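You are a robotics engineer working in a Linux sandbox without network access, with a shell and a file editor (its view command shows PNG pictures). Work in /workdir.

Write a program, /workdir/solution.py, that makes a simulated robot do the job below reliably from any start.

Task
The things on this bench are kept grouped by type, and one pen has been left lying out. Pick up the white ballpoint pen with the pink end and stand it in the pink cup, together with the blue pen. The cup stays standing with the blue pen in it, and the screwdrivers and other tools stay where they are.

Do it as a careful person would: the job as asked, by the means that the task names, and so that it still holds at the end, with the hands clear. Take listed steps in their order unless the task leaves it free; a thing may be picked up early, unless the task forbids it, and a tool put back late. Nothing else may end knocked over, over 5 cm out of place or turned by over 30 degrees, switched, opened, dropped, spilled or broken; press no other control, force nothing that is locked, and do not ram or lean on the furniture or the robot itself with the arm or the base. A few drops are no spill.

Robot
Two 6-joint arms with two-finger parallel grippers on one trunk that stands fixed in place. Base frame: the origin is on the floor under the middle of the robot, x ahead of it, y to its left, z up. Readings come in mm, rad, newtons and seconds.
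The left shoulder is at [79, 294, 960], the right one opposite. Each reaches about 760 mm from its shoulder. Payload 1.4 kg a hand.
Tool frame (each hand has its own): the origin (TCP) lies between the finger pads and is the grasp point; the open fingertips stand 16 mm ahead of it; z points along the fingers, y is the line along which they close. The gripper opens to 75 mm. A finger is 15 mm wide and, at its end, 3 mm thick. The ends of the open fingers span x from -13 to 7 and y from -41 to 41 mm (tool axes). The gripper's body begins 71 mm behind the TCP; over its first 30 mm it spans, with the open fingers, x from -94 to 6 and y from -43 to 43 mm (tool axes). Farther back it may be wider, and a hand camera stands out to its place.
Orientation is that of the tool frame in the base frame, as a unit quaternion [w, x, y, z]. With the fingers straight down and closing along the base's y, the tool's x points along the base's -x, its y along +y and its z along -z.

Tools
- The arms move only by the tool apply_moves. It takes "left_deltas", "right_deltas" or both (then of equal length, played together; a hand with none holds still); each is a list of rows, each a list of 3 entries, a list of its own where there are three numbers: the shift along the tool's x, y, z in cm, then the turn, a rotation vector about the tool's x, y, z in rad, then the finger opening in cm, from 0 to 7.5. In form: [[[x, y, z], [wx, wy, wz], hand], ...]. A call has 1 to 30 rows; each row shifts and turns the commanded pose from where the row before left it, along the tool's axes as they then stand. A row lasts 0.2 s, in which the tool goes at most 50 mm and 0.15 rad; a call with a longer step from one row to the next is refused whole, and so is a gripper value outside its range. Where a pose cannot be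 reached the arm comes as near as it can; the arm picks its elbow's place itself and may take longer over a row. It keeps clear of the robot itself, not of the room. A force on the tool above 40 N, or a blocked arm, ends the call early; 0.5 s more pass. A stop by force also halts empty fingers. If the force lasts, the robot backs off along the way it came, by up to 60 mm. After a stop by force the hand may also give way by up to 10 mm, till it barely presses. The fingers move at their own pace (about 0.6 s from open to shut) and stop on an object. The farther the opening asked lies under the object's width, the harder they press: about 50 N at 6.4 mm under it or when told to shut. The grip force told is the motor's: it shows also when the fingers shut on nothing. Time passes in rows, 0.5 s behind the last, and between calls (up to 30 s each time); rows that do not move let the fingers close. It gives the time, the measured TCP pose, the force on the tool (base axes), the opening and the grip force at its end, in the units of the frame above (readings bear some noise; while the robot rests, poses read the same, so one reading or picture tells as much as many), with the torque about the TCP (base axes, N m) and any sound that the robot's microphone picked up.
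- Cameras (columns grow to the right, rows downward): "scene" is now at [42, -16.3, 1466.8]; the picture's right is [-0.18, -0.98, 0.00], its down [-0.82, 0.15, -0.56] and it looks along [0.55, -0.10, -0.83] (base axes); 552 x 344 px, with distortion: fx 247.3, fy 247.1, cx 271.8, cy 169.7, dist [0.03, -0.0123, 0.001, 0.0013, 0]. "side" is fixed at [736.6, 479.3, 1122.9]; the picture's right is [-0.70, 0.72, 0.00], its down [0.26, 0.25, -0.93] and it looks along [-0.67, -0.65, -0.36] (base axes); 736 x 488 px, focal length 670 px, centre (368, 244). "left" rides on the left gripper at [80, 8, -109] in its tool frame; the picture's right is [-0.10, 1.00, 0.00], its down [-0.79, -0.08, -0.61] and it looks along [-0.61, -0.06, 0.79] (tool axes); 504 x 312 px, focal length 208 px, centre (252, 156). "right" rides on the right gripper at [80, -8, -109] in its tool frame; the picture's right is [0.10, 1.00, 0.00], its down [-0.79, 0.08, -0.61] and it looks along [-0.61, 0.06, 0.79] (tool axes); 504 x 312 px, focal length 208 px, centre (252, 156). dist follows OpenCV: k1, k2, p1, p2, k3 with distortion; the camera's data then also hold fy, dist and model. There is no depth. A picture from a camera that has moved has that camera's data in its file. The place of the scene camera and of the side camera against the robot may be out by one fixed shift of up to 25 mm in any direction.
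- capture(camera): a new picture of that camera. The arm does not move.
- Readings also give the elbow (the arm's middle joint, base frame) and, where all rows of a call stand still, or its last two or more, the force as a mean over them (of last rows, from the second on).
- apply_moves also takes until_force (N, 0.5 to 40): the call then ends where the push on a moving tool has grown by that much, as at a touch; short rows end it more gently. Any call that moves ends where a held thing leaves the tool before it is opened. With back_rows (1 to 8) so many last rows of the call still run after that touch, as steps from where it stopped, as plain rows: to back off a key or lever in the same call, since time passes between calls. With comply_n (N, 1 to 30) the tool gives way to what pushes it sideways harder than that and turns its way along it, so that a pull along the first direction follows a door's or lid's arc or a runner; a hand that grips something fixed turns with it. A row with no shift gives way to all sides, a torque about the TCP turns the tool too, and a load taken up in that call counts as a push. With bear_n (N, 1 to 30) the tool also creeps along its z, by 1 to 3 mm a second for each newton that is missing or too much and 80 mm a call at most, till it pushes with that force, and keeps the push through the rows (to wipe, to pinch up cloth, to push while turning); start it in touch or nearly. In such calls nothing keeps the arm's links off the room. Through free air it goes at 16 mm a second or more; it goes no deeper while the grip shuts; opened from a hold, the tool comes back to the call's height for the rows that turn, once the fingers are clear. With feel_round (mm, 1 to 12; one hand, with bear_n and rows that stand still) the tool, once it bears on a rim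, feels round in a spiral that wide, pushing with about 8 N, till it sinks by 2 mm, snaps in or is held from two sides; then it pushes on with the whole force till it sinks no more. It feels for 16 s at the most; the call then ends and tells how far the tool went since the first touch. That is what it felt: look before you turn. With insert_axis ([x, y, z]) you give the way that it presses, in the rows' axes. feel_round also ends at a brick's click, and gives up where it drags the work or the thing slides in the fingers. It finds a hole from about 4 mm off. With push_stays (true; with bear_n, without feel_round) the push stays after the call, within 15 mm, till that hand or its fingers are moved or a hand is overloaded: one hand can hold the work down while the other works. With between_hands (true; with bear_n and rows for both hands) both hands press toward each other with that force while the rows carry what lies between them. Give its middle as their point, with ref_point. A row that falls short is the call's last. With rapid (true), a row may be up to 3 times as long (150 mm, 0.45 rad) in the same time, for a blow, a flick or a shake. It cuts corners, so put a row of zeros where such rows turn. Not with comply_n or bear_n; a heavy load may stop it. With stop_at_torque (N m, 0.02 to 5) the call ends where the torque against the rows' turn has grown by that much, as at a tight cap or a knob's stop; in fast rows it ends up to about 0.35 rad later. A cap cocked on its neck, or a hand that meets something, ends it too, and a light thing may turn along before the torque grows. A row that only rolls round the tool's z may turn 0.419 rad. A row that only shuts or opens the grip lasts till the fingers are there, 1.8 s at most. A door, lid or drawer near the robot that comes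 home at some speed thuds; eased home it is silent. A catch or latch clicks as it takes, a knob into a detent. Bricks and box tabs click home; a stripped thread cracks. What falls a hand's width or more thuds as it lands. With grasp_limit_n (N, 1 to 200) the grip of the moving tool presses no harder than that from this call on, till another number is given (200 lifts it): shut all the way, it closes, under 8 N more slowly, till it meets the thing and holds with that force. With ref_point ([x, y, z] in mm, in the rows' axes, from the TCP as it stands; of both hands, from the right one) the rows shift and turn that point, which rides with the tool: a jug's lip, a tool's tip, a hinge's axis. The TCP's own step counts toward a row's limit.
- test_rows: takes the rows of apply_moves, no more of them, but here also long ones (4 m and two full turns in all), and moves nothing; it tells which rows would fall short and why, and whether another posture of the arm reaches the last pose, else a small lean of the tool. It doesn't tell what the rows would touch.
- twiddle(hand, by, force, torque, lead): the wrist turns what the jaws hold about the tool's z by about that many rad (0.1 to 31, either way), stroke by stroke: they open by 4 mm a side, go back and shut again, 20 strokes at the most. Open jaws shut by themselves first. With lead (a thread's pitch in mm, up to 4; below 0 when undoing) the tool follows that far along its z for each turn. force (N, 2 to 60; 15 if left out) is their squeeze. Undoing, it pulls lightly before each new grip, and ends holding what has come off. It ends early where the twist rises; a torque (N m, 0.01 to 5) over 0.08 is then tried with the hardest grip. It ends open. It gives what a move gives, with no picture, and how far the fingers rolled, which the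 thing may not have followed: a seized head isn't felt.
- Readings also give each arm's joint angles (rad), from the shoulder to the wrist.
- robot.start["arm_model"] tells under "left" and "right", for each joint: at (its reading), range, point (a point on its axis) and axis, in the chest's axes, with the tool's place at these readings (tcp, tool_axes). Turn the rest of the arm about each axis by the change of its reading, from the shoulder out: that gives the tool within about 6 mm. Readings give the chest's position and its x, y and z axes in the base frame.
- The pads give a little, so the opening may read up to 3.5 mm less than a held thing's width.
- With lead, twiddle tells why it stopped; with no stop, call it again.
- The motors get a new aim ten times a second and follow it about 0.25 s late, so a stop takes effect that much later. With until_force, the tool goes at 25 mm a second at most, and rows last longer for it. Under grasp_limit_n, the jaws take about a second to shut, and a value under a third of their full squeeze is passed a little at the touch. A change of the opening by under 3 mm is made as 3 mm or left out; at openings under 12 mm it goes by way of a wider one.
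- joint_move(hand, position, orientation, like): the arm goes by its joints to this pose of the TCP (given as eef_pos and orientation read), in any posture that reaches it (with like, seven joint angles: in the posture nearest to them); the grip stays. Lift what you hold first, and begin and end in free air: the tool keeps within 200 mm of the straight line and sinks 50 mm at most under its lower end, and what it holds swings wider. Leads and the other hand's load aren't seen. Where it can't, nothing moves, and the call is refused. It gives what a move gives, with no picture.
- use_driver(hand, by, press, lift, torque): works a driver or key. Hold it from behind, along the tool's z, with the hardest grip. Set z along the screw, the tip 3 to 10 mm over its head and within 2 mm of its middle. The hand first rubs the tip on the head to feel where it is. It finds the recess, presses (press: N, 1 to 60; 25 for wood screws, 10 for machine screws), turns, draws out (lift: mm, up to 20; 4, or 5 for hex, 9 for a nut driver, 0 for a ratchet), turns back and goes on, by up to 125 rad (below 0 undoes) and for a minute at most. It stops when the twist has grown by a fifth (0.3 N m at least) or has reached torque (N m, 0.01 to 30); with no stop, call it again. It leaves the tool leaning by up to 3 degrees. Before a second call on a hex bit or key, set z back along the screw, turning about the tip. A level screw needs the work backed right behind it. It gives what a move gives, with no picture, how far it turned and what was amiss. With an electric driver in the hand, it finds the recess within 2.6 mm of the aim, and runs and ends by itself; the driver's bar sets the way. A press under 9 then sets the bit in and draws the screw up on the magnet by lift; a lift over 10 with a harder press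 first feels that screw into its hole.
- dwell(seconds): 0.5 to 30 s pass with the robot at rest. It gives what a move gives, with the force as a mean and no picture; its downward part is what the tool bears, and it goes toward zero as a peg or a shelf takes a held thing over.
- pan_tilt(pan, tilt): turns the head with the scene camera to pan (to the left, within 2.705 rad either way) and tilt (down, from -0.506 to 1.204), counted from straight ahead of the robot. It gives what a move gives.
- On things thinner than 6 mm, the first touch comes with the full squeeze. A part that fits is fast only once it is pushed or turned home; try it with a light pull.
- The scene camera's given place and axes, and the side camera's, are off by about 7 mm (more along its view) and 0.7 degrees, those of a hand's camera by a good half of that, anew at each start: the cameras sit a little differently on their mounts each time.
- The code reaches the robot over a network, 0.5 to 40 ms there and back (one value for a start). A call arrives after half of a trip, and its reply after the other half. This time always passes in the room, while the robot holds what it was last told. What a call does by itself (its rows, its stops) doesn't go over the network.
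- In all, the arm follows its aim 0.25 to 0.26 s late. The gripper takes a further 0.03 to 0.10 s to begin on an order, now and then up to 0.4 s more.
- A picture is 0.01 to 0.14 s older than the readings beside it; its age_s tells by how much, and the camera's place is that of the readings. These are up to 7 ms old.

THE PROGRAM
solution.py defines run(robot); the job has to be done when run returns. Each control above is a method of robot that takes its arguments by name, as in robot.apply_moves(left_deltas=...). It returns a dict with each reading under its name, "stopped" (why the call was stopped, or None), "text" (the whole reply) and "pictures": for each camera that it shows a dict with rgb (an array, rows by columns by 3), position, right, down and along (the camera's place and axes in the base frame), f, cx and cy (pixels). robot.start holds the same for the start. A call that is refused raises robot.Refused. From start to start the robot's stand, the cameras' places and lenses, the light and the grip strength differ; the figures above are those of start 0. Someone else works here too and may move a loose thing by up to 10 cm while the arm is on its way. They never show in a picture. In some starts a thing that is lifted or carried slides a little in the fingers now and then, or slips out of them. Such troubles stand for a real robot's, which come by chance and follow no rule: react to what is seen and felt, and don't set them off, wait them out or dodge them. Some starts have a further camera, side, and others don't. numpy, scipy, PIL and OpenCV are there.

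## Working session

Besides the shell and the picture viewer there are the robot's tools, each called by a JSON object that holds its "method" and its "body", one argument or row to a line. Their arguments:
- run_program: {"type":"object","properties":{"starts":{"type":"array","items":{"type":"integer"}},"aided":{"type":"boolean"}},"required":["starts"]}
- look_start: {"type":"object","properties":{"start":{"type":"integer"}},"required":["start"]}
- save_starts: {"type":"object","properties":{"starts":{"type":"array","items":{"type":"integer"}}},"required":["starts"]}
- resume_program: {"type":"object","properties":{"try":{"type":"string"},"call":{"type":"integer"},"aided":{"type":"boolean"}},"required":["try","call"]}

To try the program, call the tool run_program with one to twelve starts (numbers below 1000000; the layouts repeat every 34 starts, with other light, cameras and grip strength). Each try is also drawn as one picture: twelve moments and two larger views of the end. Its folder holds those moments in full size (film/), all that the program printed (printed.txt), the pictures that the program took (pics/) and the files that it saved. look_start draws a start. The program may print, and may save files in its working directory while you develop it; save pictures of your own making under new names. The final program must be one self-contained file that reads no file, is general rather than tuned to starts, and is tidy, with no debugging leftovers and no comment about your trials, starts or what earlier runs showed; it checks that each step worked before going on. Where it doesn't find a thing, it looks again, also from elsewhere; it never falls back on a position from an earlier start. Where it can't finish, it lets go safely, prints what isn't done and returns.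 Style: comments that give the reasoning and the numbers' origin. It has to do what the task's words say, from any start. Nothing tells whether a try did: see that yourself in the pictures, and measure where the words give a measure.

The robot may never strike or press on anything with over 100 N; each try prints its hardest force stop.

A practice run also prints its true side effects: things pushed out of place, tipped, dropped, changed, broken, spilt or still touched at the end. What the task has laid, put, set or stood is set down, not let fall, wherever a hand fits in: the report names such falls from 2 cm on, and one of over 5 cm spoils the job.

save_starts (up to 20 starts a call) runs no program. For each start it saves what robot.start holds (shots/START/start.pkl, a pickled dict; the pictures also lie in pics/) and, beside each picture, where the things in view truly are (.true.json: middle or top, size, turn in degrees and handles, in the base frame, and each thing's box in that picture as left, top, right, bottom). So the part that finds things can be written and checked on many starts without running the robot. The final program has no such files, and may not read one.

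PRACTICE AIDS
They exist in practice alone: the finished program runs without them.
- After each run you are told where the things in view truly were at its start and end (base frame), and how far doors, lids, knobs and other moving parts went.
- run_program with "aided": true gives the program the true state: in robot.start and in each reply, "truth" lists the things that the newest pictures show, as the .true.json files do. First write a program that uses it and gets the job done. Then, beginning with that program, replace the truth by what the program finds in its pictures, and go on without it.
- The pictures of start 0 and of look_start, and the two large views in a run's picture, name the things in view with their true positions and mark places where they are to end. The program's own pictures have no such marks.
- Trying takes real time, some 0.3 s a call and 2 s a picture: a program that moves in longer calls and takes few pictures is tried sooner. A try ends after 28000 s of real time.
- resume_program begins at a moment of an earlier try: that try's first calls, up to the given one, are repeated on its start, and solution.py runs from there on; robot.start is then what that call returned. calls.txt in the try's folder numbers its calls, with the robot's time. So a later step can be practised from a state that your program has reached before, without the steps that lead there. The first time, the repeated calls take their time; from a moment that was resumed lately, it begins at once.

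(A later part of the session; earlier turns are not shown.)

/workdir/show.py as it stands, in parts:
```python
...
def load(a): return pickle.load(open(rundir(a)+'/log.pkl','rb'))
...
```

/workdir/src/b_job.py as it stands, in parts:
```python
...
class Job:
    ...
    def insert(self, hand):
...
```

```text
truly, at the start (base frame, mm): ballpoint pen middle [351.0, -7.0, 768.0], turned -90.0 degrees; cup top [410.0, 150.0, 764.0], turned -90.0 degrees; gel pen middle [404.0, 162.0, 815.0], turned -96.0 degrees; near clamp screw middle [336.0, 243.0, 772.0], turned to -0.0 degrees (shut -3240.0, open 3240.0); speaker module middle [332.0, -76.0, 771.0], turned -99.0 degrees; near holder jaw middle [384.0, 250.0, 776.0], slid to 0.0 (shut -18.0, open 18.0); pen cup middle [410.0, 150.0, 790.0], turned -90.0 degrees; ribbon cable middle [389.0, -83.0, 774.0], turned -99.0 degrees; phone battery middle [394.0, -86.0, 773.0], turned -99.0 degrees; board holder middle [418.0, 265.0, 770.0], turned -83.0 degrees; opened phone middle [401.0, -87.0, 772.0], turned -99.0 degrees; far holder jaw middle [453.0, 258.0, 776.0], slid to 0.0 (shut -18.0, open 18.0); leg of the blue tweezers middle [336.0, -192.0, 768.0], turned to -0.0 degrees (shut 0.0, open 4.0); repair mat middle [401.0, -74.0, 761.0], turned -88.0 degrees; tweezers middle [344.0, -187.0, 768.0], turned -123.0 degrees; dropper cap middle [498.0, 107.0, 809.0], turned -90.0 degrees
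truly, at the end (base frame, mm): ballpoint pen middle [393.0, 159.0, 826.0], turned 88.0 degrees; cup top [410.0, 150.0, 764.0], turned -90.0 degrees; temperature down key middle [343.0, -323.0, 868.0], slid to -0.0 (shut 0.0, open 2.0); temperature up key middle [333.0, -345.0, 868.0], slid to -0.0 (shut 0.0, open 2.0); warm preset key middle [320.0, -374.0, 868.0], slid to -0.0 (shut 0.0, open 2.0); air flow dial middle [333.0, -332.0, 834.0], turned to 120.0 degrees (shut 0.0, open 240.0); gel pen middle [404.0, 163.0, 815.0], turned -96.0 degrees; near clamp screw middle [336.0, 243.0, 772.0], turned to -0.0 degrees (shut -3240.0, open 3240.0); station power switch middle [318.0, -373.0, 829.0], turned to 12.0 degrees (shut -12.0, open 12.0); tweezers middle [344.0, -187.0, 768.0], turned -123.0 degrees; leg of the blue tweezers middle [336.0, -192.0, 768.0], turned to -0.0 degrees (shut 0.0, open 4.0); near holder jaw middle [384.0, 250.0, 776.0], slid to 0.0 (shut -18.0, open 18.0); pen cup middle [410.0, 150.0, 790.0], turned -90.0 degrees; glue wad middle [381.0, -243.0, 763.0], turned -91.0 degrees; hot air station middle [388.0, -401.0, 843.0], turned -114.0 degrees; hot air handpiece middle [330.0, -438.0, 854.0], turned -108.0 degrees
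truly, parts that move: near clamp screw turns from -3240 (shut) to 3240 (open) degrees: -0 at the start, -0 to -0 on the way, -0 at the end; near holder jaw slides from -18 (shut) to 18 (open) mm: 0 at the start, 0 to 0 on the way, 0 at the end; far holder jaw slides from -18 (shut) to 18 (open) mm: 0 at the start, 0 to 0 on the way, 0 at the end; leg of the blue tweezers turns from 0 (shut) to 4 (open) degrees: -0 at the start, -0 to -0 on the way, -0 at the end; temperature down key slides from 0 (shut) to 2 (open) mm: -0 at the start, -0 to -0 on the way, -0 at the end; temperature up key slides from 0 (shut) to 2 (open) mm: -0 at the start, -0 to -0 on the way, -0 at the end; warm preset key slides from 0 (shut) to 2 (open) mm: -0 at the start, -0 to -0 on the way, -0 at the end; air flow dial turns from 0 (shut) to 240 (open) degrees: 120 at the start, 120 to 120 on the way, 120 at the end
Done: the white pen stands in the cup with the blue pen.

start 9012: the program ran to its end; ended at 64 s after 64 calls; force stops 0; side effects: none; picture: runs/020_start9012/film.png
truly, at the start (base frame, mm): ballpoint pen middle [301.0, -57.0, 768.0], turned -90.0 degrees; cup top [360.0, 100.0, 764.0], turned -90.0 degrees; cross screwdriver middle [503.0, -168.0, 849.0], turned -90.0 degrees; pentalobe screwdriver middle [502.0, -191.0, 842.0], turned -90.0 degrees; tri-point screwdriver middle [502.0, -213.0, 842.0], turned -90.0 degrees; board cover middle [406.0, -146.0, 779.0], turned -99.0 degrees; ribbon cable middle [339.0, -133.0, 774.0], turned -99.0 degrees; glue tube middle [503.0, -105.0, 867.0], turned -90.0 degrees; phone battery middle [344.0, -136.0, 773.0], turned -99.0 degrees; opened phone middle [351.0, -137.0, 772.0], turned -99.0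 degrees; six-lobe screwdriver middle [532.0, -170.0, 858.0], turned -90.0 degrees; volume key middle [358.0, -200.0, 764.0], turned -90.0 degrees; stubby screwdriver middle [505.0, -124.0, 820.0], turned -90.0 degrees; precision screwdriver middle [376.0, -231.0, 768.0], turned -90.0 degrees; repair mat middle [351.0, -124.0, 761.0], turned -88.0 degrees; gel pen middle [354.0, 113.0, 815.0], turned -96.0 degrees
truly, at the end (base frame, mm): ballpoint pen middle [343.0, 110.0, 826.0], turned -100.0 degrees; cup top [360.0, 100.0, 764.0], turned -90.0 degrees; temperature down key middle [293.0, -373.0, 868.0], slid to -0.0 (shut 0.0, open 2.0); temperature up key middle [283.0, -395.0, 868.0], slid to -0.0 (shut 0.0, open 2.0); gel pen middle [355.0, 113.0, 814.0], turned -86.0 degrees; near clamp screw middle [286.0, 193.0, 772.0], turned to -0.0 degrees (shut -3240.0, open 3240.0); near holder jaw middle [334.0, 200.0, 776.0], slid to 0.0 (shut -18.0, open 18.0); leg of the blue tweezers middle [286.0, -242.0, 768.0], turned to -0.0 degrees (shut 0.0, open 4.0); air flow dial middle [283.0, -382.0, 834.0], turned to 120.0 degrees (shut 0.0, open 240.0); tweezers middle [294.0, -237.0, 768.0], turned -123.0 degrees; warm preset key middle [270.0, -424.0, 868.0], slid to -0.0 (shut 0.0, open 2.0); speaker module middle [282.0, -126.0, 771.0], turned -99.0 degrees; ribbon cable middle [339.0, -134.0, 774.0], turned -99.0 degrees; phone battery middle [344.0, -136.0, 773.0], turned -99.0 degrees; precision screwdriver middle [376.0, -231.0, 768.0], turned -90.0 degrees; volume key middle [358.0, -200.0, 764.0], turned -90.0 degrees
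truly, parts that move: temperature down key slides from 0 (shut) to 2 (open) mm: -0 at the start, -0 to -0 on the way, -0 at the end; near clamp screw turns from -3240 (shut) to 3240 (open) degrees: -0 at the start, -0 to -0 on the way, -0 at the end; near holder jaw slides from -18 (shut) to 18 (open) mm: 0 at the start, 0 to 0 on the way, 0 at the end; leg of the blue tweezers turns from 0 (shut) to 4 (open) degrees: -0 at the start, -0 to -0 on the way, -0 at the end; air flow dial turns from 0 (shut) to 240 (open) degrees: 120 at the start, 120 to 120 on the way, 120 at the end; far holder jaw slides from -18 (shut) to 18 (open) mm: 0 at the start, 0 to 0 on the way, 0 at the end; far clamp screw turns from -3240 (shut) to 3240 (open) degrees: 0 at the start, 0 to 0 on the way, 0 at the end; temperature up key slides from 0 (shut) to 2 (open) mm: -0 at the start, -0 to -0 on the way, -0 at the end
Done: the white pen stands in the cup with the blue pen.
```

```bash
cd /workdir; ls runs/020_start201 runs/020_start201/pics | head -50 | tr '\n' ' '; python3 - <<'E'
import json,glob
L={}
for n in range(34):
    for f in glob.glob(f'shots/{n}/pics/*.true.json'):
        t=json.load(open(f)); t=t if isinstance(t,list) else t.get('things',t)
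        p=[x for x in t if x['name']=='ballpoint pen']
        if p: L.setdefault(tuple(p[0].get('centre') or p[0].get('middle')),set()).add(n)
print(); 
for k,v in L.items(): print(k,sorted(v))
E
grep -c . runs/020_start8911/calls.txt; cut -c1-110 runs/020_start8911/calls.txt | sed -n '1,3p'; grep -l -i -E 'thud|out of reach' runs/020_*/calls.txt
```

```text
runs/020_start201: calls.txt film film.png pics printed.txt solution.py  runs/020_start201/pics: 000_left.json 000_left.png 000_right.json 000_right.png 000_scene.json 000_scene.png 000_side.json 000_side.png 008_right.json 008_right.png 011_right.json 011_right.png 014_right.json 014_right.png 028_right.json 028_right.png 031_left.json 031_left.png 033_left.json 033_left.png 036_left.json 036_left.png 037_right.json 037_right.png 040_left.json 040_left.png 041_right.json 041_right.png 050_left.json 050_left.png 055_left.json 055_left.png 060_left.json 060_left.png 063_left.json 063_left.png 065_left.json 065_left.png 067_left.json 067_left.png 069_left.json 
(351.0, -7.0, 768.0) [0, 3]
(351.0, -107.0, 768.0) [1, 4, 6, 8, 10, 12]
(301.0, -57.0, 768.0) [2, 5, 7, 9, 11, 13, 14, 15, 16, 17, 18, 19, 20, 21, 22, 23, 24, 25, 26, 27, 28, 29, 30, 31, 32, 33]
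75
1 2.5 s apply_moves
2 3.7 s apply_moves
3 3.7 s test_rows
```

```bash
cd /workdir; cat > endpics.py <<'E'
import sys,glob,json,cv2,numpy as np
sys.path.insert(0,'src')
from a_vision import *
ims=[]
for d in sorted(glob.glob(f'runs/{int(sys.argv[1]):03d}_*')):
    f=sorted(glob.glob(d+'/pics/*_right.png'))[-1]; im=cv2.imread(f)
    hsv=im.astype(int); m=((hsv[...,2]-hsv[...,1]>50)&(hsv[...,0]-hsv[...,1]>35)&(abs(hsv[...,0]-hsv[...,2])<60))
    ys,xs=np.nonzero(m); cx,cy=(int(np.median(xs)),int(np.median(ys))) if len(xs) else (400,150)
    x0=int(np.clip(cx-110,0,504-170)); y0=int(np.clip(cy-75,0,312-130))
    c=cv2.resize(im[y0:y0+130,x0:x0+170],(340,260),interpolation=cv2.INTER_CUBIC); cv2.putText(c,d[14:],(4,18),0,.6,(0,255,255),2); ims.append(c)
while len(ims)%4: ims.append(ims[0]*0)
cv2.imwrite('v/a.png',np.vstack([np.hstack(ims[i:i+4]) for i in range(0,len(ims),4)]))
E
python3 endpics.py 20
```

```text
(no output)
```

View /workdir/v/a.png

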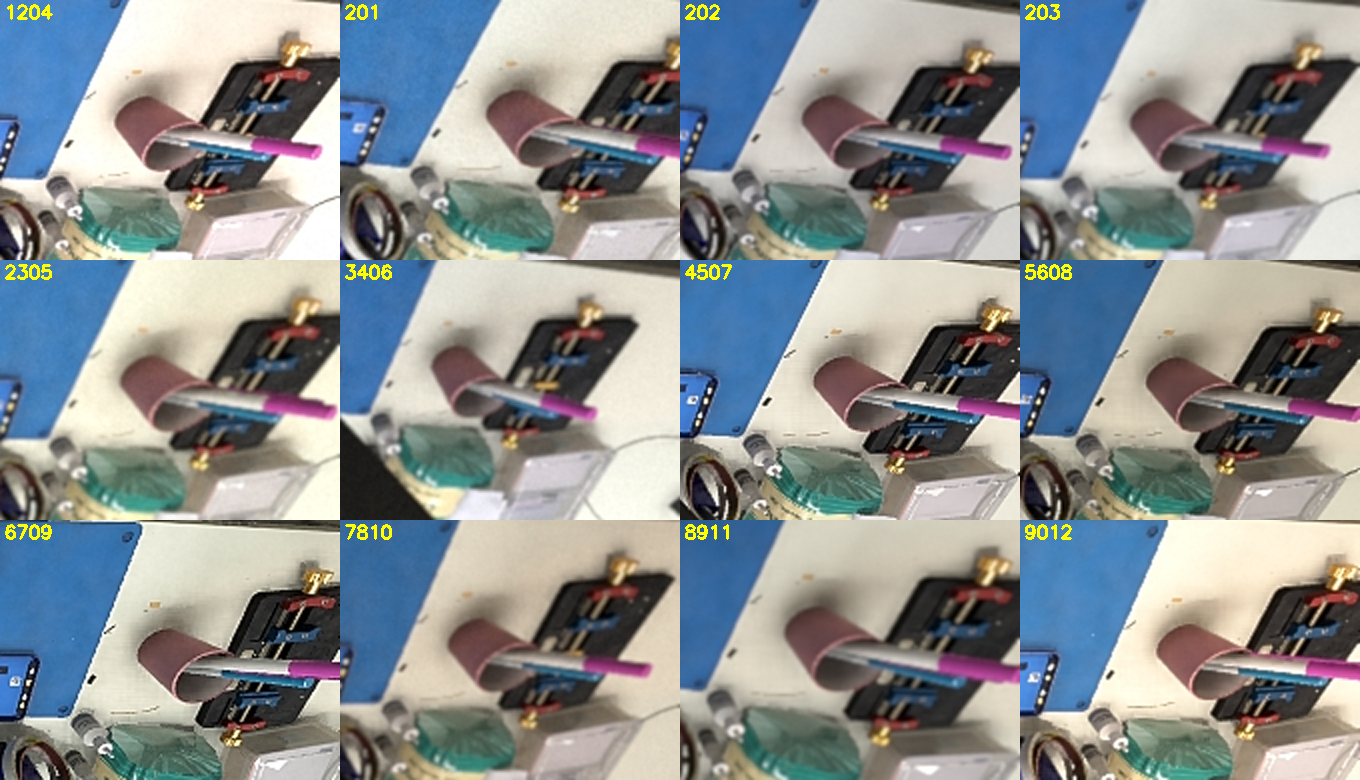

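{"method": "run_program", "body": {
  "starts": [10200,10203,26418,26421,51001,51004,306008,306010,777777,999983]
}}

```text
start 10200: the program ran to its end; ended at 60 s after 60 calls; force stops 0; side effects: none; picture: runs/021_start10200/film.png
truly, at the start (base frame, mm): ballpoint pen middle [351.0, -7.0, 768.0], turned -90.0 degrees; cup top [410.0, 150.0, 764.0], turned -90.0 degrees; gel pen middle [404.0, 162.0, 815.0], turned -96.0 degrees; near clamp screw middle [336.0, 243.0, 772.0], turned to -0.0 degrees (shut -3240.0, open 3240.0); near holder jaw middle [384.0, 250.0, 776.0], slid to 0.0 (shut -18.0, open 18.0); speaker module middle [332.0, -76.0, 771.0], turned -99.0 degrees; pen cup middle [410.0, 150.0, 790.0], turned -90.0 degrees; board holder middle [418.0, 265.0, 770.0], turned -83.0 degrees; far holder jaw middle [453.0, 258.0, 776.0], slid to 0.0 (shut -18.0, open 18.0); ribbon cable middle [389.0, -83.0, 774.0], turned -99.0 degrees; phone battery middle [394.0, -86.0, 773.0], turned -99.0 degrees; opened phone middle [401.0, -87.0, 772.0], turned -99.0 degrees; repair mat middle [401.0, -74.0, 761.0], turned -88.0 degrees; leg of the blue tweezers middle [336.0, -192.0, 768.0], turned to -0.0 degrees (shut 0.0, open 4.0); far clamp screw middle [502.0, 265.0, 772.0], turned to 0.0 degrees (shut -3240.0, open 3240.0); tweezers middle [344.0, -187.0, 768.0], turned -123.0 degrees
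truly, at the end (base frame, mm): ballpoint pen middle [393.0, 159.0, 826.0], turned -124.0 degrees; cup top [410.0, 150.0, 764.0], turned -90.0 degrees; temperature down key middle [343.0, -323.0, 868.0], slid to -0.0 (shut 0.0, open 2.0); temperature up key middle [333.0, -345.0, 868.0], slid to -0.0 (shut 0.0, open 2.0); air flow dial middle [333.0, -332.0, 834.0], turned to 120.0 degrees (shut 0.0, open 240.0); warm preset key middle [320.0, -374.0, 868.0], slid to -0.0 (shut 0.0, open 2.0); gel pen middle [405.0, 163.0, 815.0], turned -94.0 degrees; near clamp screw middle [336.0, 243.0, 772.0], turned to -0.0 degrees (shut -3240.0, open 3240.0); tweezers middle [344.0, -187.0, 768.0], turned -123.0 degrees; leg of the blue tweezers middle [336.0, -192.0, 768.0], turned to -0.0 degrees (shut 0.0, open 4.0); station power switch middle [318.0, -373.0, 829.0], turned to 12.0 degrees (shut -12.0, open 12.0); near holder jaw middle [384.0, 250.0, 776.0], slid to 0.0 (shut -18.0, open 18.0); pen cup middle [410.0, 150.0, 790.0], turned -90.0 degrees; glue wad middle [381.0, -243.0, 763.0], turned -91.0 degrees; tape scrap middle [369.0, 127.0, 760.0], turned -90.0 degrees; speaker module middle [332.0, -76.0, 771.0], turned -99.0 degrees
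truly, parts that move: near clamp screw turns from -3240 (shut) to 3240 (open) degrees: -0 at the start, -0 to -0 on the way, -0 at the end; near holder jaw slides from -18 (shut) to 18 (open) mm: 0 at the start, 0 to 0 on the way, 0 at the end; far holder jaw slides from -18 (shut) to 18 (open) mm: 0 at the start, 0 to 0 on the way, 0 at the end; leg of the blue tweezers turns from 0 (shut) to 4 (open) degrees: -0 at the start, -0 to -0 on the way, -0 at the end; far clamp screw turns from -3240 (shut) to 3240 (open) degrees: 0 at the start, 0 to 0 on the way, 0 at the end; temperature down key slides from 0 (shut) to 2 (open) mm: -0 at the start, -0 to -0 on the way, -0 at the end; temperature up key slides from 0 (shut) to 2 (open) mm: -0 at the start, -0 to -0 on the way, -0 at the end; air flow dial turns from 0 (shut) to 240 (open) degrees: 120 at the start, 120 to 120 on the way, 120 at the end
Done: the white pen stands in the cup with the blue pen.

start 10203: the program ran to its end; ended at 64 s after 62 calls; force stops 0; side effects: none; picture: runs/021_start10203/film.png
truly, at the start (base frame, mm): ballpoint pen middle [351.0, -7.0, 768.0], turned -90.0 degrees; cup top [410.0, 150.0, 764.0], turned -90.0 degrees; near holder jaw middle [384.0, 250.0, 776.0], slid to 0.0 (shut -18.0, open 18.0); near clamp screw middle [336.0, 243.0, 772.0], turned to -0.0 degrees (shut -3240.0, open 3240.0); gel pen middle [404.0, 162.0, 815.0], turned -96.0 degrees; board holder middle [418.0, 265.0, 770.0], turned -83.0 degrees; far holder jaw middle [453.0, 258.0, 776.0], slid to 0.0 (shut -18.0, open 18.0); speaker module middle [332.0, -76.0, 771.0], turned -99.0 degrees; pen cup middle [410.0, 150.0, 790.0], turned -90.0 degrees; far clamp screw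 middle [502.0, 265.0, 772.0], turned to 0.0 degrees (shut -3240.0, open 3240.0); ribbon cable middle [389.0, -83.0, 774.0], turned -99.0 degrees; phone battery middle [394.0, -86.0, 773.0], turned -99.0 degrees; opened phone middle [401.0, -87.0, 772.0], turned -99.0 degrees; sim adapter box middle [532.0, 327.0, 776.0], turned -74.0 degrees; leg of the blue tweezers middle [336.0, -192.0, 768.0], turned to -0.0 degrees (shut 0.0, open 4.0); tweezers middle [344.0, -187.0, 768.0], turned -123.0 degrees
truly, at the end (base frame, mm): ballpoint pen middle [393.0, 158.0, 826.0], turned -120.0 degrees; cup top [410.0, 150.0, 764.0], turned -90.0 degrees; temperature down key middle [343.0, -323.0, 868.0], slid to -0.0 (shut 0.0, open 2.0); temperature up key middle [333.0, -345.0, 868.0], slid to -0.0 (shut 0.0, open 2.0); warm preset key middle [320.0, -374.0, 868.0], slid to -0.0 (shut 0.0, open 2.0); air flow dial middle [333.0, -332.0, 834.0], turned to 120.0 degrees (shut 0.0, open 240.0); gel pen middle [404.0, 163.0, 815.0], turned -94.0 degrees; station power switch middle [318.0, -373.0, 829.0], turned to 12.0 degrees (shut -12.0, open 12.0); near clamp screw middle [336.0, 243.0, 772.0], turned to -0.0 degrees (shut -3240.0, open 3240.0); tweezers middle [344.0, -187.0, 768.0], turned -123.0 degrees; leg of the blue tweezers middle [336.0, -192.0, 768.0], turned to -0.0 degrees (shut 0.0, open 4.0); near holder jaw middle [384.0, 250.0, 776.0], slid to 0.0 (shut -18.0, open 18.0); glue wad middle [381.0, -244.0, 763.0], turned -92.0 degrees; pen cup middle [410.0, 150.0, 790.0], turned -90.0 degrees; hot air station middle [388.0, -401.0, 843.0], turned -114.0 degrees; hot air handpiece middle [330.0, -438.0, 854.0], turned -108.0 degrees
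truly, parts that move: near holder jaw slides from -18 (shut) to 18 (open) mm: 0 at the start, 0 to 0 on the way, 0 at the end; near clamp screw turns from -3240 (shut) to 3240 (open) degrees: -0 at the start, -0 to -0 on the way, -0 at the end; far holder jaw slides from -18 (shut) to 18 (open) mm: 0 at the start, 0 to 0 on the way, 0 at the end; far clamp screw turns from -3240 (shut) to 3240 (open) degrees: 0 at the start, 0 to 0 on the way, 0 at the end; leg of the blue tweezers turns from 0 (shut) to 4 (open) degrees: -0 at the start, -0 to -0 on the way, -0 at the end; temperature down key slides from 0 (shut) to 2 (open) mm: -0 at the start, -0 to -0 on the way, -0 at the end; temperature up key slides from 0 (shut) to 2 (open) mm: -0 at the start, -0 to -0 on the way, -0 at the end; warm preset key slides from 0 (shut) to 2 (open) mm: -0 at the start, -0 to -0 on the way, -0 at the end
Done: the white pen stands in the cup with the blue pen.

start 26418: the program ran to its end; ended at 60 s after 58 calls; force stops 0; side effects: none; picture: runs/021_start26418/film.png
truly, at the start (base frame, mm): ballpoint pen middle [351.0, -7.0, 768.0], turned -90.0 degrees; cup top [410.0, 150.0, 764.0], turned -90.0 degrees; near holder jaw middle [384.0, 250.0, 776.0], slid to 0.0 (shut -18.0, open 18.0); speaker module middle [332.0, -76.0, 771.0], turned -99.0 degrees; gel pen middle [404.0, 162.0, 815.0], turned -96.0 degrees; near clamp screw middle [336.0, 243.0, 772.0], turned to -0.0 degrees (shut -3240.0, open 3240.0); ribbon cable middle [389.0, -83.0, 774.0], turned -99.0 degrees; phone battery middle [394.0, -86.0, 773.0], turned -99.0 degrees; board holder middle [418.0, 265.0, 770.0], turned -83.0 degrees; far holder jaw middle [453.0,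 258.0, 776.0], slid to 0.0 (shut -18.0, open 18.0); opened phone middle [401.0, -87.0, 772.0], turned -99.0 degrees; repair mat middle [401.0, -74.0, 761.0], turned -88.0 degrees; leg of the blue tweezers middle [336.0, -192.0, 768.0], turned to -0.0 degrees (shut 0.0, open 4.0); pen cup middle [410.0, 150.0, 790.0], turned -90.0 degrees; tweezers middle [344.0, -187.0, 768.0], turned -123.0 degrees; board cover middle [456.0, -96.0, 779.0], turned -99.0 degrees
truly, at the end (base frame, mm): ballpoint pen middle [394.0, 161.0, 826.0], turned -178.0 degrees; cup top [410.0, 150.0, 764.0], turned -90.0 degrees; temperature down key middle [343.0, -323.0, 868.0], slid to -0.0 (shut 0.0, open 2.0); temperature up key middle [333.0, -345.0, 868.0], slid to -0.0 (shut 0.0, open 2.0); air flow dial middle [333.0, -332.0, 834.0], turned to 120.0 degrees (shut 0.0, open 240.0); warm preset key middle [320.0, -374.0, 868.0], slid to -0.0 (shut 0.0, open 2.0); gel pen middle [406.0, 164.0, 815.0], turned -92.0 degrees; near clamp screw middle [336.0, 243.0, 772.0], turned to -0.0 degrees (shut -3240.0, open 3240.0); tweezers middle [344.0, -187.0, 768.0], turned -123.0 degrees; leg of the blue tweezers middle [336.0, -192.0, 768.0], turned to -0.0 degrees (shut 0.0, open 4.0); station power switch middle [318.0, -373.0, 829.0], turned to 12.0 degrees (shut -12.0, open 12.0); near holder jaw middle [384.0, 250.0, 776.0], slid to 0.0 (shut -18.0, open 18.0); pen cup middle [410.0, 150.0, 790.0], turned -90.0 degrees; glue wad middle [381.0, -243.0, 763.0], turned -91.0 degrees; speaker module middle [332.0, -76.0, 771.0], turned -99.0 degrees; tape scrap middle [369.0, 127.0, 760.0], turned -90.0 degrees
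truly, parts that move: near holder jaw slides from -18 (shut) to 18 (open) mm: 0 at the start, 0 to 0 on the way, 0 at the end; near clamp screw turns from -3240 (shut) to 3240 (open) degrees: -0 at the start, -0 to -0 on the way, -0 at the end; far holder jaw slides from -18 (shut) to 18 (open) mm: 0 at the start, 0 to 0 on the way, 0 at the end; leg of the blue tweezers turns from 0 (shut) to 4 (open) degrees: -0 at the start, -0 to -0 on the way, -0 at the end; temperature down key slides from 0 (shut) to 2 (open) mm: -0 at the start, -0 to -0 on the way, -0 at the end; air flow dial turns from 0 (shut) to 240 (open) degrees: 120 at the start, 120 to 120 on the way, 120 at the end; far clamp screw turns from -3240 (shut) to 3240 (open) degrees: 0 at the start, 0 to 0 on the way, 0 at the end; station power switch turns from -12 (shut) to 12 (open) degrees: 12 at the start, 12 to 12 on the way, 12 at the end
Done: the white pen stands in the cup with the blue pen.

start 26421: the program ran to its end; ended at 76 s after 77 calls; force stops 0; side effects: none; picture: runs/021_start26421/film.png
truly, at the start (base frame, mm): ballpoint pen middle [351.0, -7.0, 768.0], turned -90.0 degrees; cup top [410.0, 150.0, 764.0], turned -90.0 degrees; speaker module middle [332.0, -76.0, 771.0], turned -99.0 degrees; ribbon cable middle [389.0, -83.0, 774.0], turned -99.0 degrees; phone battery middle [394.0, -86.0, 773.0], turned -99.0 degrees; gel pen middle [404.0, 162.0, 815.0], turned -96.0 degrees; opened phone middle [401.0, -87.0, 772.0], turned -99.0 degrees; repair mat middle [401.0, -74.0, 761.0], turned -88.0 degrees; leg of the blue tweezers middle [336.0, -192.0, 768.0], turned to -0.0 degrees (shut 0.0, open 4.0); tweezers middle [344.0, -187.0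, 768.0], turned -123.0 degrees; pen cup middle [410.0, 150.0, 790.0], turned -90.0 degrees; board cover middle [456.0, -96.0, 779.0], turned -99.0 degrees; near clamp screw middle [336.0, 243.0, 772.0], turned to -0.0 degrees (shut -3240.0, open 3240.0); precision screwdriver middle [426.0, -181.0, 768.0], turned -90.0 degrees; phone back cover middle [462.0, -44.0, 767.0], turned -87.0 degrees; near holder jaw middle [384.0, 250.0, 776.0], slid to 0.0 (shut -18.0, open 18.0)
truly, at the end (base frame, mm): ballpoint pen middle [392.0, 156.0, 826.0], turned -120.0 degrees; cup top [410.0, 150.0, 764.0], turned -90.0 degrees; temperature down key middle [343.0, -323.0, 868.0], slid to -0.0 (shut 0.0, open 2.0); temperature up key middle [333.0, -345.0, 868.0], slid to -0.0 (shut 0.0, open 2.0); warm preset key middle [320.0, -374.0, 868.0], slid to -0.0 (shut 0.0, open 2.0); air flow dial middle [333.0, -332.0, 834.0], turned to 120.0 degrees (shut 0.0, open 240.0); gel pen middle [405.0, 163.0, 814.0], turned -90.0 degrees; station power switch middle [318.0, -373.0, 829.0], turned to 12.0 degrees (shut -12.0, open 12.0); near clamp screw middle [336.0, 243.0, 772.0], turned to -0.0 degrees (shut -3240.0, open 3240.0); tweezers middle [344.0, -187.0, 768.0], turned -123.0 degrees; leg of the blue tweezers middle [336.0, -192.0, 768.0], turned to -0.0 degrees (shut 0.0, open 4.0); near holder jaw middle [384.0, 250.0, 776.0], slid to 0.0 (shut -18.0, open 18.0); pen cup middle [410.0, 150.0, 790.0], turned -90.0 degrees; glue wad middle [381.0, -243.0, 763.0], turned -91.0 degrees; hot air station middle [388.0, -401.0, 843.0], turned -114.0 degrees; hot air handpiece middle [330.0, -438.0, 854.0], turned -108.0 degrees
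truly, parts that move: leg of the blue tweezers turns from 0 (shut) to 4 (open) degrees: -0 at the start, -0 to -0 on the way, -0 at the end; near clamp screw turns from -3240 (shut) to 3240 (open) degrees: -0 at the start, -0 to -0 on the way, -0 at the end; near holder jaw slides from -18 (shut) to 18 (open) mm: 0 at the start, 0 to 0 on the way, 0 at the end; temperature down key slides from 0 (shut) to 2 (open) mm: -0 at the start, -0 to -0 on the way, -0 at the end; air flow dial turns from 0 (shut) to 240 (open) degrees: 120 at the start, 120 to 120 on the way, 120 at the end; station power switch turns from -12 (shut) to 12 (open) degrees: 12 at the start, 12 to 12 on the way, 12 at the end; far holder jaw slides from -18 (shut) to 18 (open) mm: 0 at the start, 0 to 0 on the way, 0 at the end; temperature up key slides from 0 (shut) to 2 (open) mm: -0 at the start, -0 to -0 on the way, -0 at the end
Setback: the pen is not where it was.
Done: the white pen stands in the cup with the blue pen.

start 51001: the program ran to its end; ended at 77 s after 78 calls; force stops 0; side effects: none; picture: runs/021_start51001/film.png
truly, at the start (base frame, mm): ballpoint pen middle [351.0, -107.0, 768.0], turned -90.0 degrees; cup top [410.0, 50.0, 764.0], turned -90.0 degrees; gel pen middle [404.0, 62.0, 815.0], turned -96.0 degrees; pen cup middle [410.0, 50.0, 790.0], turned -90.0 degrees; near clamp screw middle [336.0, 143.0, 772.0], turned to -0.0 degrees (shut -3240.0, open 3240.0); near holder jaw middle [384.0, 150.0, 776.0], slid to 0.0 (shut -18.0, open 18.0); board holder middle [418.0, 165.0, 770.0], turned -83.0 degrees; speaker module middle [332.0, -176.0, 771.0], turned -99.0 degrees; far holder jaw middle [453.0, 158.0, 776.0], slid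 to 0.0 (shut -18.0, open 18.0); dropper cap middle [498.0, 7.0, 809.0], turned -90.0 degrees; ribbon cable middle [389.0, -183.0, 774.0], turned -99.0 degrees; foam scrap middle [447.0, -2.0, 761.0], turned -90.0 degrees; phone battery middle [394.0, -186.0, 773.0], turned -99.0 degrees; opened phone middle [401.0, -187.0, 772.0], turned -99.0 degrees; repair mat middle [401.0, -174.0, 761.0], turned -88.0 degrees; glue remover bottle middle [498.0, 7.0, 779.0], turned -90.0 degrees
truly, at the end (base frame, mm): ballpoint pen middle [393.0, 59.0, 826.0], turned -180.0 degrees; cup top [410.0, 50.0, 764.0], turned -90.0 degrees; speaker module middle [332.0, -176.0, 771.0], turned -99.0 degrees; near clamp screw middle [336.0, 143.0, 772.0], turned to -0.0 degrees (shut -3240.0, open 3240.0); ribbon cable middle [389.0, -183.0, 774.0], turned -99.0 degrees; leg of the blue tweezers middle [336.0, -292.0, 768.0], turned to -0.0 degrees (shut 0.0, open 4.0); phone battery middle [394.0, -186.0, 773.0], turned -99.0 degrees; near holder jaw middle [384.0, 150.0, 776.0], slid to 0.0 (shut -18.0, open 18.0); tweezers middle [344.0, -287.0, 768.0], turned -123.0 degrees; temperature down key middle [343.0, -423.0, 868.0], slid to -0.0 (shut 0.0, open 2.0); opened phone middle [401.0, -187.0, 772.0], turned -99.0 degrees; gel pen middle [405.0, 62.0, 814.0], turned -89.0 degrees; repair mat middle [401.0, -174.0, 761.0], turned -88.0 degrees; temperature up key middle [333.0, -445.0, 868.0], slid to -0.0 (shut 0.0, open 2.0); board holder middle [418.0, 165.0, 770.0], turned -83.0 degrees; precision screwdriver middle [426.0, -281.0, 768.0], turned -90.0 degrees
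truly, parts that move: near clamp screw turns from -3240 (shut) to 3240 (open) degrees: -0 at the start, -0 to -0 on the way, -0 at the end; near holder jaw slides from -18 (shut) to 18 (open) mm: 0 at the start, 0 to 0 on the way, 0 at the end; far holder jaw slides from -18 (shut) to 18 (open) mm: 0 at the start, 0 to 0 on the way, 0 at the end; leg of the blue tweezers turns from 0 (shut) to 4 (open) degrees: -0 at the start, -0 to -0 on the way, -0 at the end; air flow dial turns from 0 (shut) to 240 (open) degrees: 120 at the start, 120 to 120 on the way, 120 at the end; far clamp screw turns from -3240 (shut) to 3240 (open) degrees: 0 at the start, 0 to 0 on the way, 0 at the end; temperature down key slides from 0 (shut) to 2 (open) mm: -0 at the start, -0 to -0 on the way, -0 at the end; temperature up key slides from 0 (shut) to 2 (open) mm: -0 at the start, -0 to -0 on the way, -0 at the end
Setback: the pen slid in the fingers.
Done: the white pen stands in the cup with the blue pen.

start 51004: the program ran to its end; ended at 65 s after 64 calls; force stops 0; side effects: none; picture: runs/021_start51004/film.png
truly, at the start (base frame, mm): ballpoint pen middle [351.0, -107.0, 768.0], turned -90.0 degrees; cup top [410.0, 50.0, 764.0], turned -90.0 degrees; ribbon cable middle [389.0, -183.0, 774.0], turned -99.0 degrees; speaker module middle [332.0, -176.0, 771.0], turned -99.0 degrees; phone battery middle [394.0, -186.0, 773.0], turned -99.0 degrees; opened phone middle [401.0, -187.0, 772.0], turned -99.0 degrees; repair mat middle [401.0, -174.0, 761.0], turned -88.0 degrees; leg of the blue tweezers middle [336.0, -292.0, 768.0], turned to -0.0 degrees (shut 0.0, open 4.0); board cover middle [456.0, -196.0, 779.0], turned -99.0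 degrees; tweezers middle [344.0, -287.0, 768.0], turned -123.0 degrees; precision screwdriver middle [426.0, -281.0, 768.0], turned -90.0 degrees; cross screwdriver middle [553.0, -218.0, 849.0], turned -90.0 degrees; phone back cover middle [461.0, -144.0, 767.0], turned -87.0 degrees; pentalobe screwdriver middle [552.0, -241.0, 842.0], turned -90.0 degrees; glue tube middle [553.0, -155.0, 867.0], turned -90.0 degrees; temperature down key middle [343.0, -423.0, 868.0], slid to -0.0 (shut 0.0, open 2.0)
truly, at the end (base frame, mm): ballpoint pen middle [393.0, 60.0, 826.0], turned 83.0 degrees; cup top [410.0, 50.0, 764.0], turned -90.0 degrees; speaker module middle [332.0, -176.0, 771.0], turned -99.0 degrees; near clamp screw middle [336.0, 143.0, 772.0], turned to -0.0 degrees (shut -3240.0, open 3240.0); temperature down key middle [343.0, -423.0, 868.0], slid to -0.0 (shut 0.0, open 2.0); leg of the blue tweezers middle [336.0, -292.0, 768.0], turned to -0.0 degrees (shut 0.0, open 4.0); ribbon cable middle [389.0, -184.0, 774.0], turned -99.0 degrees; near holder jaw middle [384.0, 150.0, 776.0], slid to 0.0 (shut -18.0, open 18.0); phone battery middle [394.0, -186.0, 773.0], turned -99.0 degrees; tweezers middle [344.0, -287.0, 768.0], turned -123.0 degrees; opened phone middle [401.0, -187.0, 772.0], turned -99.0 degrees; gel pen middle [405.0, 63.0, 815.0], turned -94.0 degrees; temperature up key middle [333.0, -445.0, 868.0], slid to -0.0 (shut 0.0, open 2.0); repair mat middle [401.0, -174.0, 761.0], turned -88.0 degrees; board holder middle [418.0, 165.0, 770.0], turned -83.0 degrees; air flow dial middle [333.0, -432.0, 834.0], turned to 120.0 degrees (shut 0.0, open 240.0)
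truly, parts that move: leg of the blue tweezers turns from 0 (shut) to 4 (open) degrees: -0 at the start, -0 to -0 on the way, -0 at the end; temperature down key slides from 0 (shut) to 2 (open) mm: -0 at the start, -0 to -0 on the way, -0 at the end; near clamp screw turns from -3240 (shut) to 3240 (open) degrees: -0 at the start, -0 to -0 on the way, -0 at the end; near holder jaw slides from -18 (shut) to 18 (open) mm: 0 at the start, 0 to 0 on the way, 0 at the end; air flow dial turns from 0 (shut) to 240 (open) degrees: 120 at the start, 120 to 120 on the way, 120 at the end; far holder jaw slides from -18 (shut) to 18 (open) mm: 0 at the start, 0 to 0 on the way, 0 at the end; far clamp screw turns from -3240 (shut) to 3240 (open) degrees: 0 at the start, 0 to 0 on the way, 0 at the end; temperature up key slides from 0 (shut) to 2 (open) mm: -0 at the start, -0 to -0 on the way, -0 at the end
Done: the white pen stands in the cup with the blue pen.

start 306008: the program ran to its end; ended at 96 s after 99 calls; force stops 0; side effects: none; picture: runs/021_start306008/film.png
truly, at the start (base frame, mm): ballpoint pen middle [351.0, -107.0, 768.0], turned -90.0 degrees; cup top [410.0, 50.0, 764.0], turned -90.0 degrees; gel pen middle [404.0, 62.0, 815.0], turned -96.0 degrees; near clamp screw middle [336.0, 143.0, 772.0], turned to -0.0 degrees (shut -3240.0, open 3240.0); near holder jaw middle [384.0, 150.0, 776.0], slid to 0.0 (shut -18.0, open 18.0); pen cup middle [410.0, 50.0, 790.0], turned -90.0 degrees; speaker module middle [332.0, -176.0, 771.0], turned -99.0 degrees; ribbon cable middle [389.0, -183.0, 774.0], turned -99.0 degrees; phone battery middle [394.0, -186.0, 773.0], turned -99.0 degrees; opened phone middle [401.0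, -187.0, 772.0], turned -99.0 degrees; board holder middle [418.0, 165.0, 770.0], turned -83.0 degrees; repair mat middle [401.0, -174.0, 761.0], turned -88.0 degrees; leg of the blue tweezers middle [336.0, -292.0, 768.0], turned to -0.0 degrees (shut 0.0, open 4.0); far holder jaw middle [453.0, 158.0, 776.0], slid to 0.0 (shut -18.0, open 18.0); volume key middle [408.0, -250.0, 764.0], turned -90.0 degrees; board cover middle [456.0, -196.0, 779.0], turned -99.0 degrees
truly, at the end (base frame, mm): ballpoint pen middle [392.0, 58.0, 826.0], turned 178.0 degrees; cup top [410.0, 50.0, 764.0], turned -90.0 degrees; speaker module middle [332.0, -176.0, 771.0], turned -99.0 degrees; near clamp screw middle [336.0, 143.0, 772.0], turned to -0.0 degrees (shut -3240.0, open 3240.0); ribbon cable middle [389.0, -183.0, 774.0], turned -99.0 degrees; near holder jaw middle [384.0, 150.0, 776.0], slid to 0.0 (shut -18.0, open 18.0); leg of the blue tweezers middle [336.0, -292.0, 768.0], turned to -0.0 degrees (shut 0.0, open 4.0); phone battery middle [394.0, -186.0, 773.0], turned -99.0 degrees; temperature down key middle [343.0, -423.0, 868.0], slid to -0.0 (shut 0.0, open 2.0); tweezers middle [344.0, -287.0, 768.0], turned -123.0 degrees; gel pen middle [404.0, 63.0, 815.0], turned -96.0 degrees; opened phone middle [401.0, -187.0, 772.0], turned -99.0 degrees; temperature up key middle [333.0, -445.0, 868.0], slid to -0.0 (shut 0.0, open 2.0); repair mat middle [401.0, -174.0, 761.0], turned -88.0 degrees; volume key middle [408.0, -250.0, 764.0], turned -90.0 degrees; board holder middle [418.0, 165.0, 770.0], turned -83.0 degrees
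truly, parts that move: near clamp screw turns from -3240 (shut) to 3240 (open) degrees: -0 at the start, -0 to -0 on the way, -0 at the end; near holder jaw slides from -18 (shut) to 18 (open) mm: 0 at the start, 0 to 0 on the way, 0 at the end; leg of the blue tweezers turns from 0 (shut) to 4 (open) degrees: -0 at the start, -0 to -0 on the way, -0 at the end; far holder jaw slides from -18 (shut) to 18 (open) mm: 0 at the start, 0 to 0 on the way, 0 at the end; temperature down key slides from 0 (shut) to 2 (open) mm: -0 at the start, -0 to -0 on the way, -0 at the end; air flow dial turns from 0 (shut) to 240 (open) degrees: 120 at the start, 120 to 120 on the way, 120 at the end; temperature up key slides from 0 (shut) to 2 (open) mm: -0 at the start, -0 to -0 on the way, -0 at the end; far clamp screw turns from -3240 (shut) to 3240 (open) degrees: 0 at the start, 0 to 0 on the way, 0 at the end
Setback: the pen slid in the fingers.
Setback: the pen slid in the fingers.
Done: the white pen stands in the cup with the blue pen.

start 306010: the program ran to its end; ended at 80 s after 81 calls; force stops 0; side effects: none; picture: runs/021_start306010/film.png
truly, at the start (base frame, mm): ballpoint pen middle [351.0, -107.0, 768.0], turned -90.0 degrees; cup top [410.0, 50.0, 764.0], turned -90.0 degrees; speaker module middle [332.0, -176.0, 771.0], turned -99.0 degrees; ribbon cable middle [389.0, -183.0, 774.0], turned -99.0 degrees; phone battery middle [394.0, -186.0, 773.0], turned -99.0 degrees; opened phone middle [401.0, -187.0, 772.0], turned -99.0 degrees; leg of the blue tweezers middle [336.0, -292.0, 768.0], turned to -0.0 degrees (shut 0.0, open 4.0); tweezers middle [344.0, -287.0, 768.0], turned -123.0 degrees; repair mat middle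 [401.0, -174.0, 761.0], turned -88.0 degrees; precision screwdriver middle [426.0, -281.0, 768.0], turned -90.0 degrees; board cover middle [456.0, -196.0, 779.0], turned -99.0 degrees; temperature down key middle [343.0, -423.0, 868.0], slid to -0.0 (shut 0.0, open 2.0); glue wad middle [381.0, -343.0, 763.0], turned -91.0 degrees; cross screwdriver middle [553.0, -218.0, 849.0], turned -90.0 degrees; phone back cover middle [461.0, -144.0, 767.0], turned -87.0 degrees; pentalobe screwdriver middle [552.0, -241.0, 842.0], turned -90.0 degrees
truly, at the end (base frame, mm): ballpoint pen middle [393.0, 60.0, 826.0], turned 81.0 degrees; cup top [410.0, 50.0, 764.0], turned -90.0 degrees; speaker module middle [332.0, -176.0, 771.0], turned -99.0 degrees; near clamp screw middle [336.0, 143.0, 772.0], turned to -0.0 degrees (shut -3240.0, open 3240.0); leg of the blue tweezers middle [336.0, -292.0, 768.0], turned to -0.0 degrees (shut 0.0, open 4.0); ribbon cable middle [389.0, -184.0, 774.0], turned -99.0 degrees; near holder jaw middle [384.0, 150.0, 776.0], slid to 0.0 (shut -18.0, open 18.0); phone battery middle [394.0, -186.0, 773.0], turned -99.0 degrees; temperature down key middle [343.0, -423.0, 868.0], slid to -0.0 (shut 0.0, open 2.0); tweezers middle [344.0, -287.0, 768.0], turned -123.0 degrees; opened phone middle [401.0, -187.0, 772.0], turned -99.0 degrees; gel pen middle [405.0, 63.0, 814.0], turned -86.0 degrees; temperature up key middle [333.0, -445.0, 868.0], slid to -0.0 (shut 0.0, open 2.0); repair mat middle [401.0, -174.0, 761.0], turned -88.0 degrees; board holder middle [418.0, 165.0, 770.0], turned -83.0 degrees; precision screwdriver middle [426.0, -281.0, 768.0], turned -90.0 degrees
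truly, parts that move: leg of the blue tweezers turns from 0 (shut) to 4 (open) degrees: -0 at the start, -0 to -0 on the way, -0 at the end; temperature down key slides from 0 (shut) to 2 (open) mm: -0 at the start, -0 to -0 on the way, -0 at the end; near clamp screw turns from -3240 (shut) to 3240 (open) degrees: -0 at the start, -0 to -0 on the way, -0 at the end; temperature up key slides from 0 (shut) to 2 (open) mm: -0 at the start, -0 to -0 on the way, -0 at the end; near holder jaw slides from -18 (shut) to 18 (open) mm: 0 at the start, 0 to 0 on the way, 0 at the end; air flow dial turns from 0 (shut) to 240 (open) degrees: 120 at the start, 120 to 120 on the way, 120 at the end; far holder jaw slides from -18 (shut) to 18 (open) mm: 0 at the start, 0 to 0 on the way, 0 at the end; far clamp screw turns from -3240 (shut) to 3240 (open) degrees: 0 at the start, 0 to 0 on the way, 0 at the end
Done: the white pen stands in the cup with the blue pen.

start 777777: the program ran to its end; ended at 62 s after 63 calls; force stops 0; side effects: none; picture: runs/021_start777777/film.png
truly, at the start (base frame, mm): ballpoint pen middle [301.0, -57.0, 768.0], turned -90.0 degrees; cup top [360.0, 100.0, 764.0], turned -90.0 degrees; gel pen middle [354.0, 113.0, 815.0], turned -96.0 degrees; near holder jaw middle [334.0, 200.0, 776.0], slid to 0.0 (shut -18.0, open 18.0); near clamp screw middle [286.0, 193.0, 772.0], turned to -0.0 degrees (shut -3240.0, open 3240.0); far holder jaw middle [403.0, 208.0, 776.0], slid to 0.0 (shut -18.0, open 18.0); board holder middle [368.0, 215.0, 770.0], turned -83.0 degrees; pen cup middle [360.0, 100.0, 790.0], turned -90.0 degrees; far clamp screw middle [452.0, 215.0, 772.0], turned to 0.0 degrees (shut -3240.0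, open 3240.0); sim adapter box middle [482.0, 277.0, 776.0], turned -74.0 degrees; speaker module middle [282.0, -126.0, 771.0], turned -99.0 degrees; dropper cap middle [448.0, 57.0, 809.0], turned -90.0 degrees; ribbon cable middle [339.0, -133.0, 774.0], turned -99.0 degrees; phone battery middle [344.0, -136.0, 773.0], turned -99.0 degrees; tissue middle [553.0, 168.0, 824.0], its own corners [[500.0, 148.0, 766.0], [471.0, 179.0, 837.0], [601.0, 229.0, 848.0], [638.0, 155.0, 813.0]], 61% lying open; parts box lid middle [528.0, 292.0, 799.0], turned to -0.0 degrees (shut 0.0, open 175.0)
truly, at the end (base frame, mm): ballpoint pen middle [343.0, 109.0, 826.0], turned 129.0 degrees; cup top [360.0, 100.0, 764.0], turned -90.0 degrees; temperature down key middle [293.0, -373.0, 868.0], slid to -0.0 (shut 0.0, open 2.0); gel pen middle [355.0, 113.0, 815.0], turned -93.0 degrees; near clamp screw middle [286.0, 193.0, 772.0], turned to -0.0 degrees (shut -3240.0, open 3240.0); temperature up key middle [283.0, -395.0, 868.0], slid to -0.0 (shut 0.0, open 2.0); near holder jaw middle [334.0, 200.0, 776.0], slid to 0.0 (shut -18.0, open 18.0); leg of the blue tweezers middle [286.0, -242.0, 768.0], turned to -0.0 degrees (shut 0.0, open 4.0); tweezers middle [294.0, -237.0, 768.0], turned -123.0 degrees; air flow dial middle [283.0, -382.0, 834.0], turned to 120.0 degrees (shut 0.0, open 240.0); speaker module middle [282.0, -126.0, 771.0], turned -99.0 degrees; ribbon cable middle [339.0, -133.0, 774.0], turned -99.0 degrees; phone battery middle [344.0, -136.0, 773.0], turned -99.0 degrees; warm preset key middle [270.0, -424.0, 868.0], slid to -0.0 (shut 0.0, open 2.0); precision screwdriver middle [376.0, -231.0, 768.0], turned -90.0 degrees; opened phone middle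 [351.0, -137.0, 772.0], turned -99.0 degrees
truly, parts that move: near holder jaw slides from -18 (shut) to 18 (open) mm: 0 at the start, 0 to 0 on the way, 0 at the end; near clamp screw turns from -3240 (shut) to 3240 (open) degrees: -0 at the start, -0 to -0 on the way, -0 at the end; far holder jaw slides from -18 (shut) to 18 (open) mm: 0 at the start, 0 to 0 on the way, 0 at the end; far clamp screw turns from -3240 (shut) to 3240 (open) degrees: 0 at the start, 0 to 0 on the way, 0 at the end; parts box lid turns from 0 (shut) to 175 (open) degrees: -0 at the start, -0 to -0 on the way, -0 at the end; leg of the blue tweezers turns from 0 (shut) to 4 (open) degrees: -0 at the start, -0 to -0 on the way, -0 at the end; air flow dial turns from 0 (shut) to 240 (open) degrees: 120 at the start, 120 to 120 on the way, 120 at the end; warm preset key slides from 0 (shut) to 2 (open) mm: -0 at the start, -0 to -0 on the way, -0 at the end
Done: the white pen stands in the cup with the blue pen.

start 999983: the program ran to its end; ended at 65 s after 70 calls; force stops 0; side effects: none; picture: runs/021_start999983/film.png
truly, at the start (base frame, mm): ballpoint pen middle [301.0, -57.0, 768.0], turned -90.0 degrees; cup top [360.0, 100.0, 764.0], turned -90.0 degrees; gel pen middle [354.0, 113.0, 815.0], turned -96.0 degrees; pen cup middle [360.0, 100.0, 790.0], turned -90.0 degrees; near holder jaw middle [334.0, 200.0, 776.0], slid to 0.0 (shut -18.0, open 18.0); ribbon cable middle [339.0, -133.0, 774.0], turned -99.0 degrees; phone battery middle [344.0, -136.0, 773.0], turned -99.0 degrees; far holder jaw middle [403.0, 208.0, 776.0], slid to 0.0 (shut -18.0, open 18.0); speaker module middle [282.0, -126.0, 771.0], turned -99.0 degrees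; opened phone middle [351.0, -137.0, 772.0], turned -99.0 degrees; board holder middle [368.0, 215.0, 770.0], turned -83.0 degrees; near clamp screw middle [286.0, 193.0, 772.0], turned to -0.0 degrees (shut -3240.0, open 3240.0); repair mat middle [351.0, -124.0, 761.0], turned -88.0 degrees; board cover middle [406.0, -146.0, 779.0], turned -99.0 degrees; dropper cap middle [448.0, 57.0, 809.0], turned -90.0 degrees; far clamp screw middle [452.0, 215.0, 772.0], turned to 0.0 degrees (shut -3240.0, open 3240.0)
truly, at the end (base frame, mm): ballpoint pen middle [341.0, 105.0, 826.0], turned 71.0 degrees; cup top [360.0, 100.0, 764.0], turned -90.0 degrees; temperature down key middle [293.0, -373.0, 868.0], slid to -0.0 (shut 0.0, open 2.0); gel pen middle [354.0, 112.0, 815.0], turned -98.0 degrees; near clamp screw middle [286.0, 193.0, 772.0], turned to -0.0 degrees (shut -3240.0, open 3240.0); temperature up key middle [283.0, -395.0, 868.0], slid to -0.0 (shut 0.0, open 2.0); near holder jaw middle [334.0, 200.0, 776.0], slid to 0.0 (shut -18.0, open 18.0); leg of the blue tweezers middle [286.0, -242.0, 768.0], turned to -0.0 degrees (shut 0.0, open 4.0); tweezers middle [294.0, -237.0, 768.0], turned -123.0 degrees; speaker module middle [282.0, -126.0, 771.0], turned -99.0 degrees; air flow dial middle [283.0, -382.0, 834.0], turned to 120.0 degrees (shut 0.0, open 240.0); ribbon cable middle [339.0, -133.0, 774.0], turned -99.0 degrees; phone battery middle [344.0, -136.0, 773.0], turned -99.0 degrees; board holder middle [368.0, 215.0, 770.0], turned -83.0 degrees; opened phone middle [351.0, -137.0, 772.0], turned -99.0 degrees; precision screwdriver middle [376.0, -231.0, 768.0], turned -90.0 degrees
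truly, parts that move: near holder jaw slides from -18 (shut) to 18 (open) mm: 0 at the start, 0 to 0 on the way, 0 at the end; far holder jaw slides from -18 (shut) to 18 (open) mm: 0 at the start, 0 to 0 on the way, 0 at the end; near clamp screw turns from -3240 (shut) to 3240 (open) degrees: -0 at the start, -0 to -0 on the way, -0 at the end; far clamp screw turns from -3240 (shut) to 3240 (open) degrees: 0 at the start, 0 to 0 on the way, 0 at the end; leg of the blue tweezers turns from 0 (shut) to 4 (open) degrees: -0 at the start, -0 to -0 on the way, -0 at the end; air flow dial turns from 0 (shut) to 240 (open) degrees: 120 at the start, 120 to 120 on the way, 120 at the end; warm preset key slides from 0 (shut) to 2 (open) mm: -0 at the start, -0 to -0 on the way, -0 at the end; temperature down key slides from 0 (shut) to 2 (open) mm: -0 at the start, -0 to -0 on the way, -0 at the end
Done: the white pen stands in the cup with the blue pen.
```

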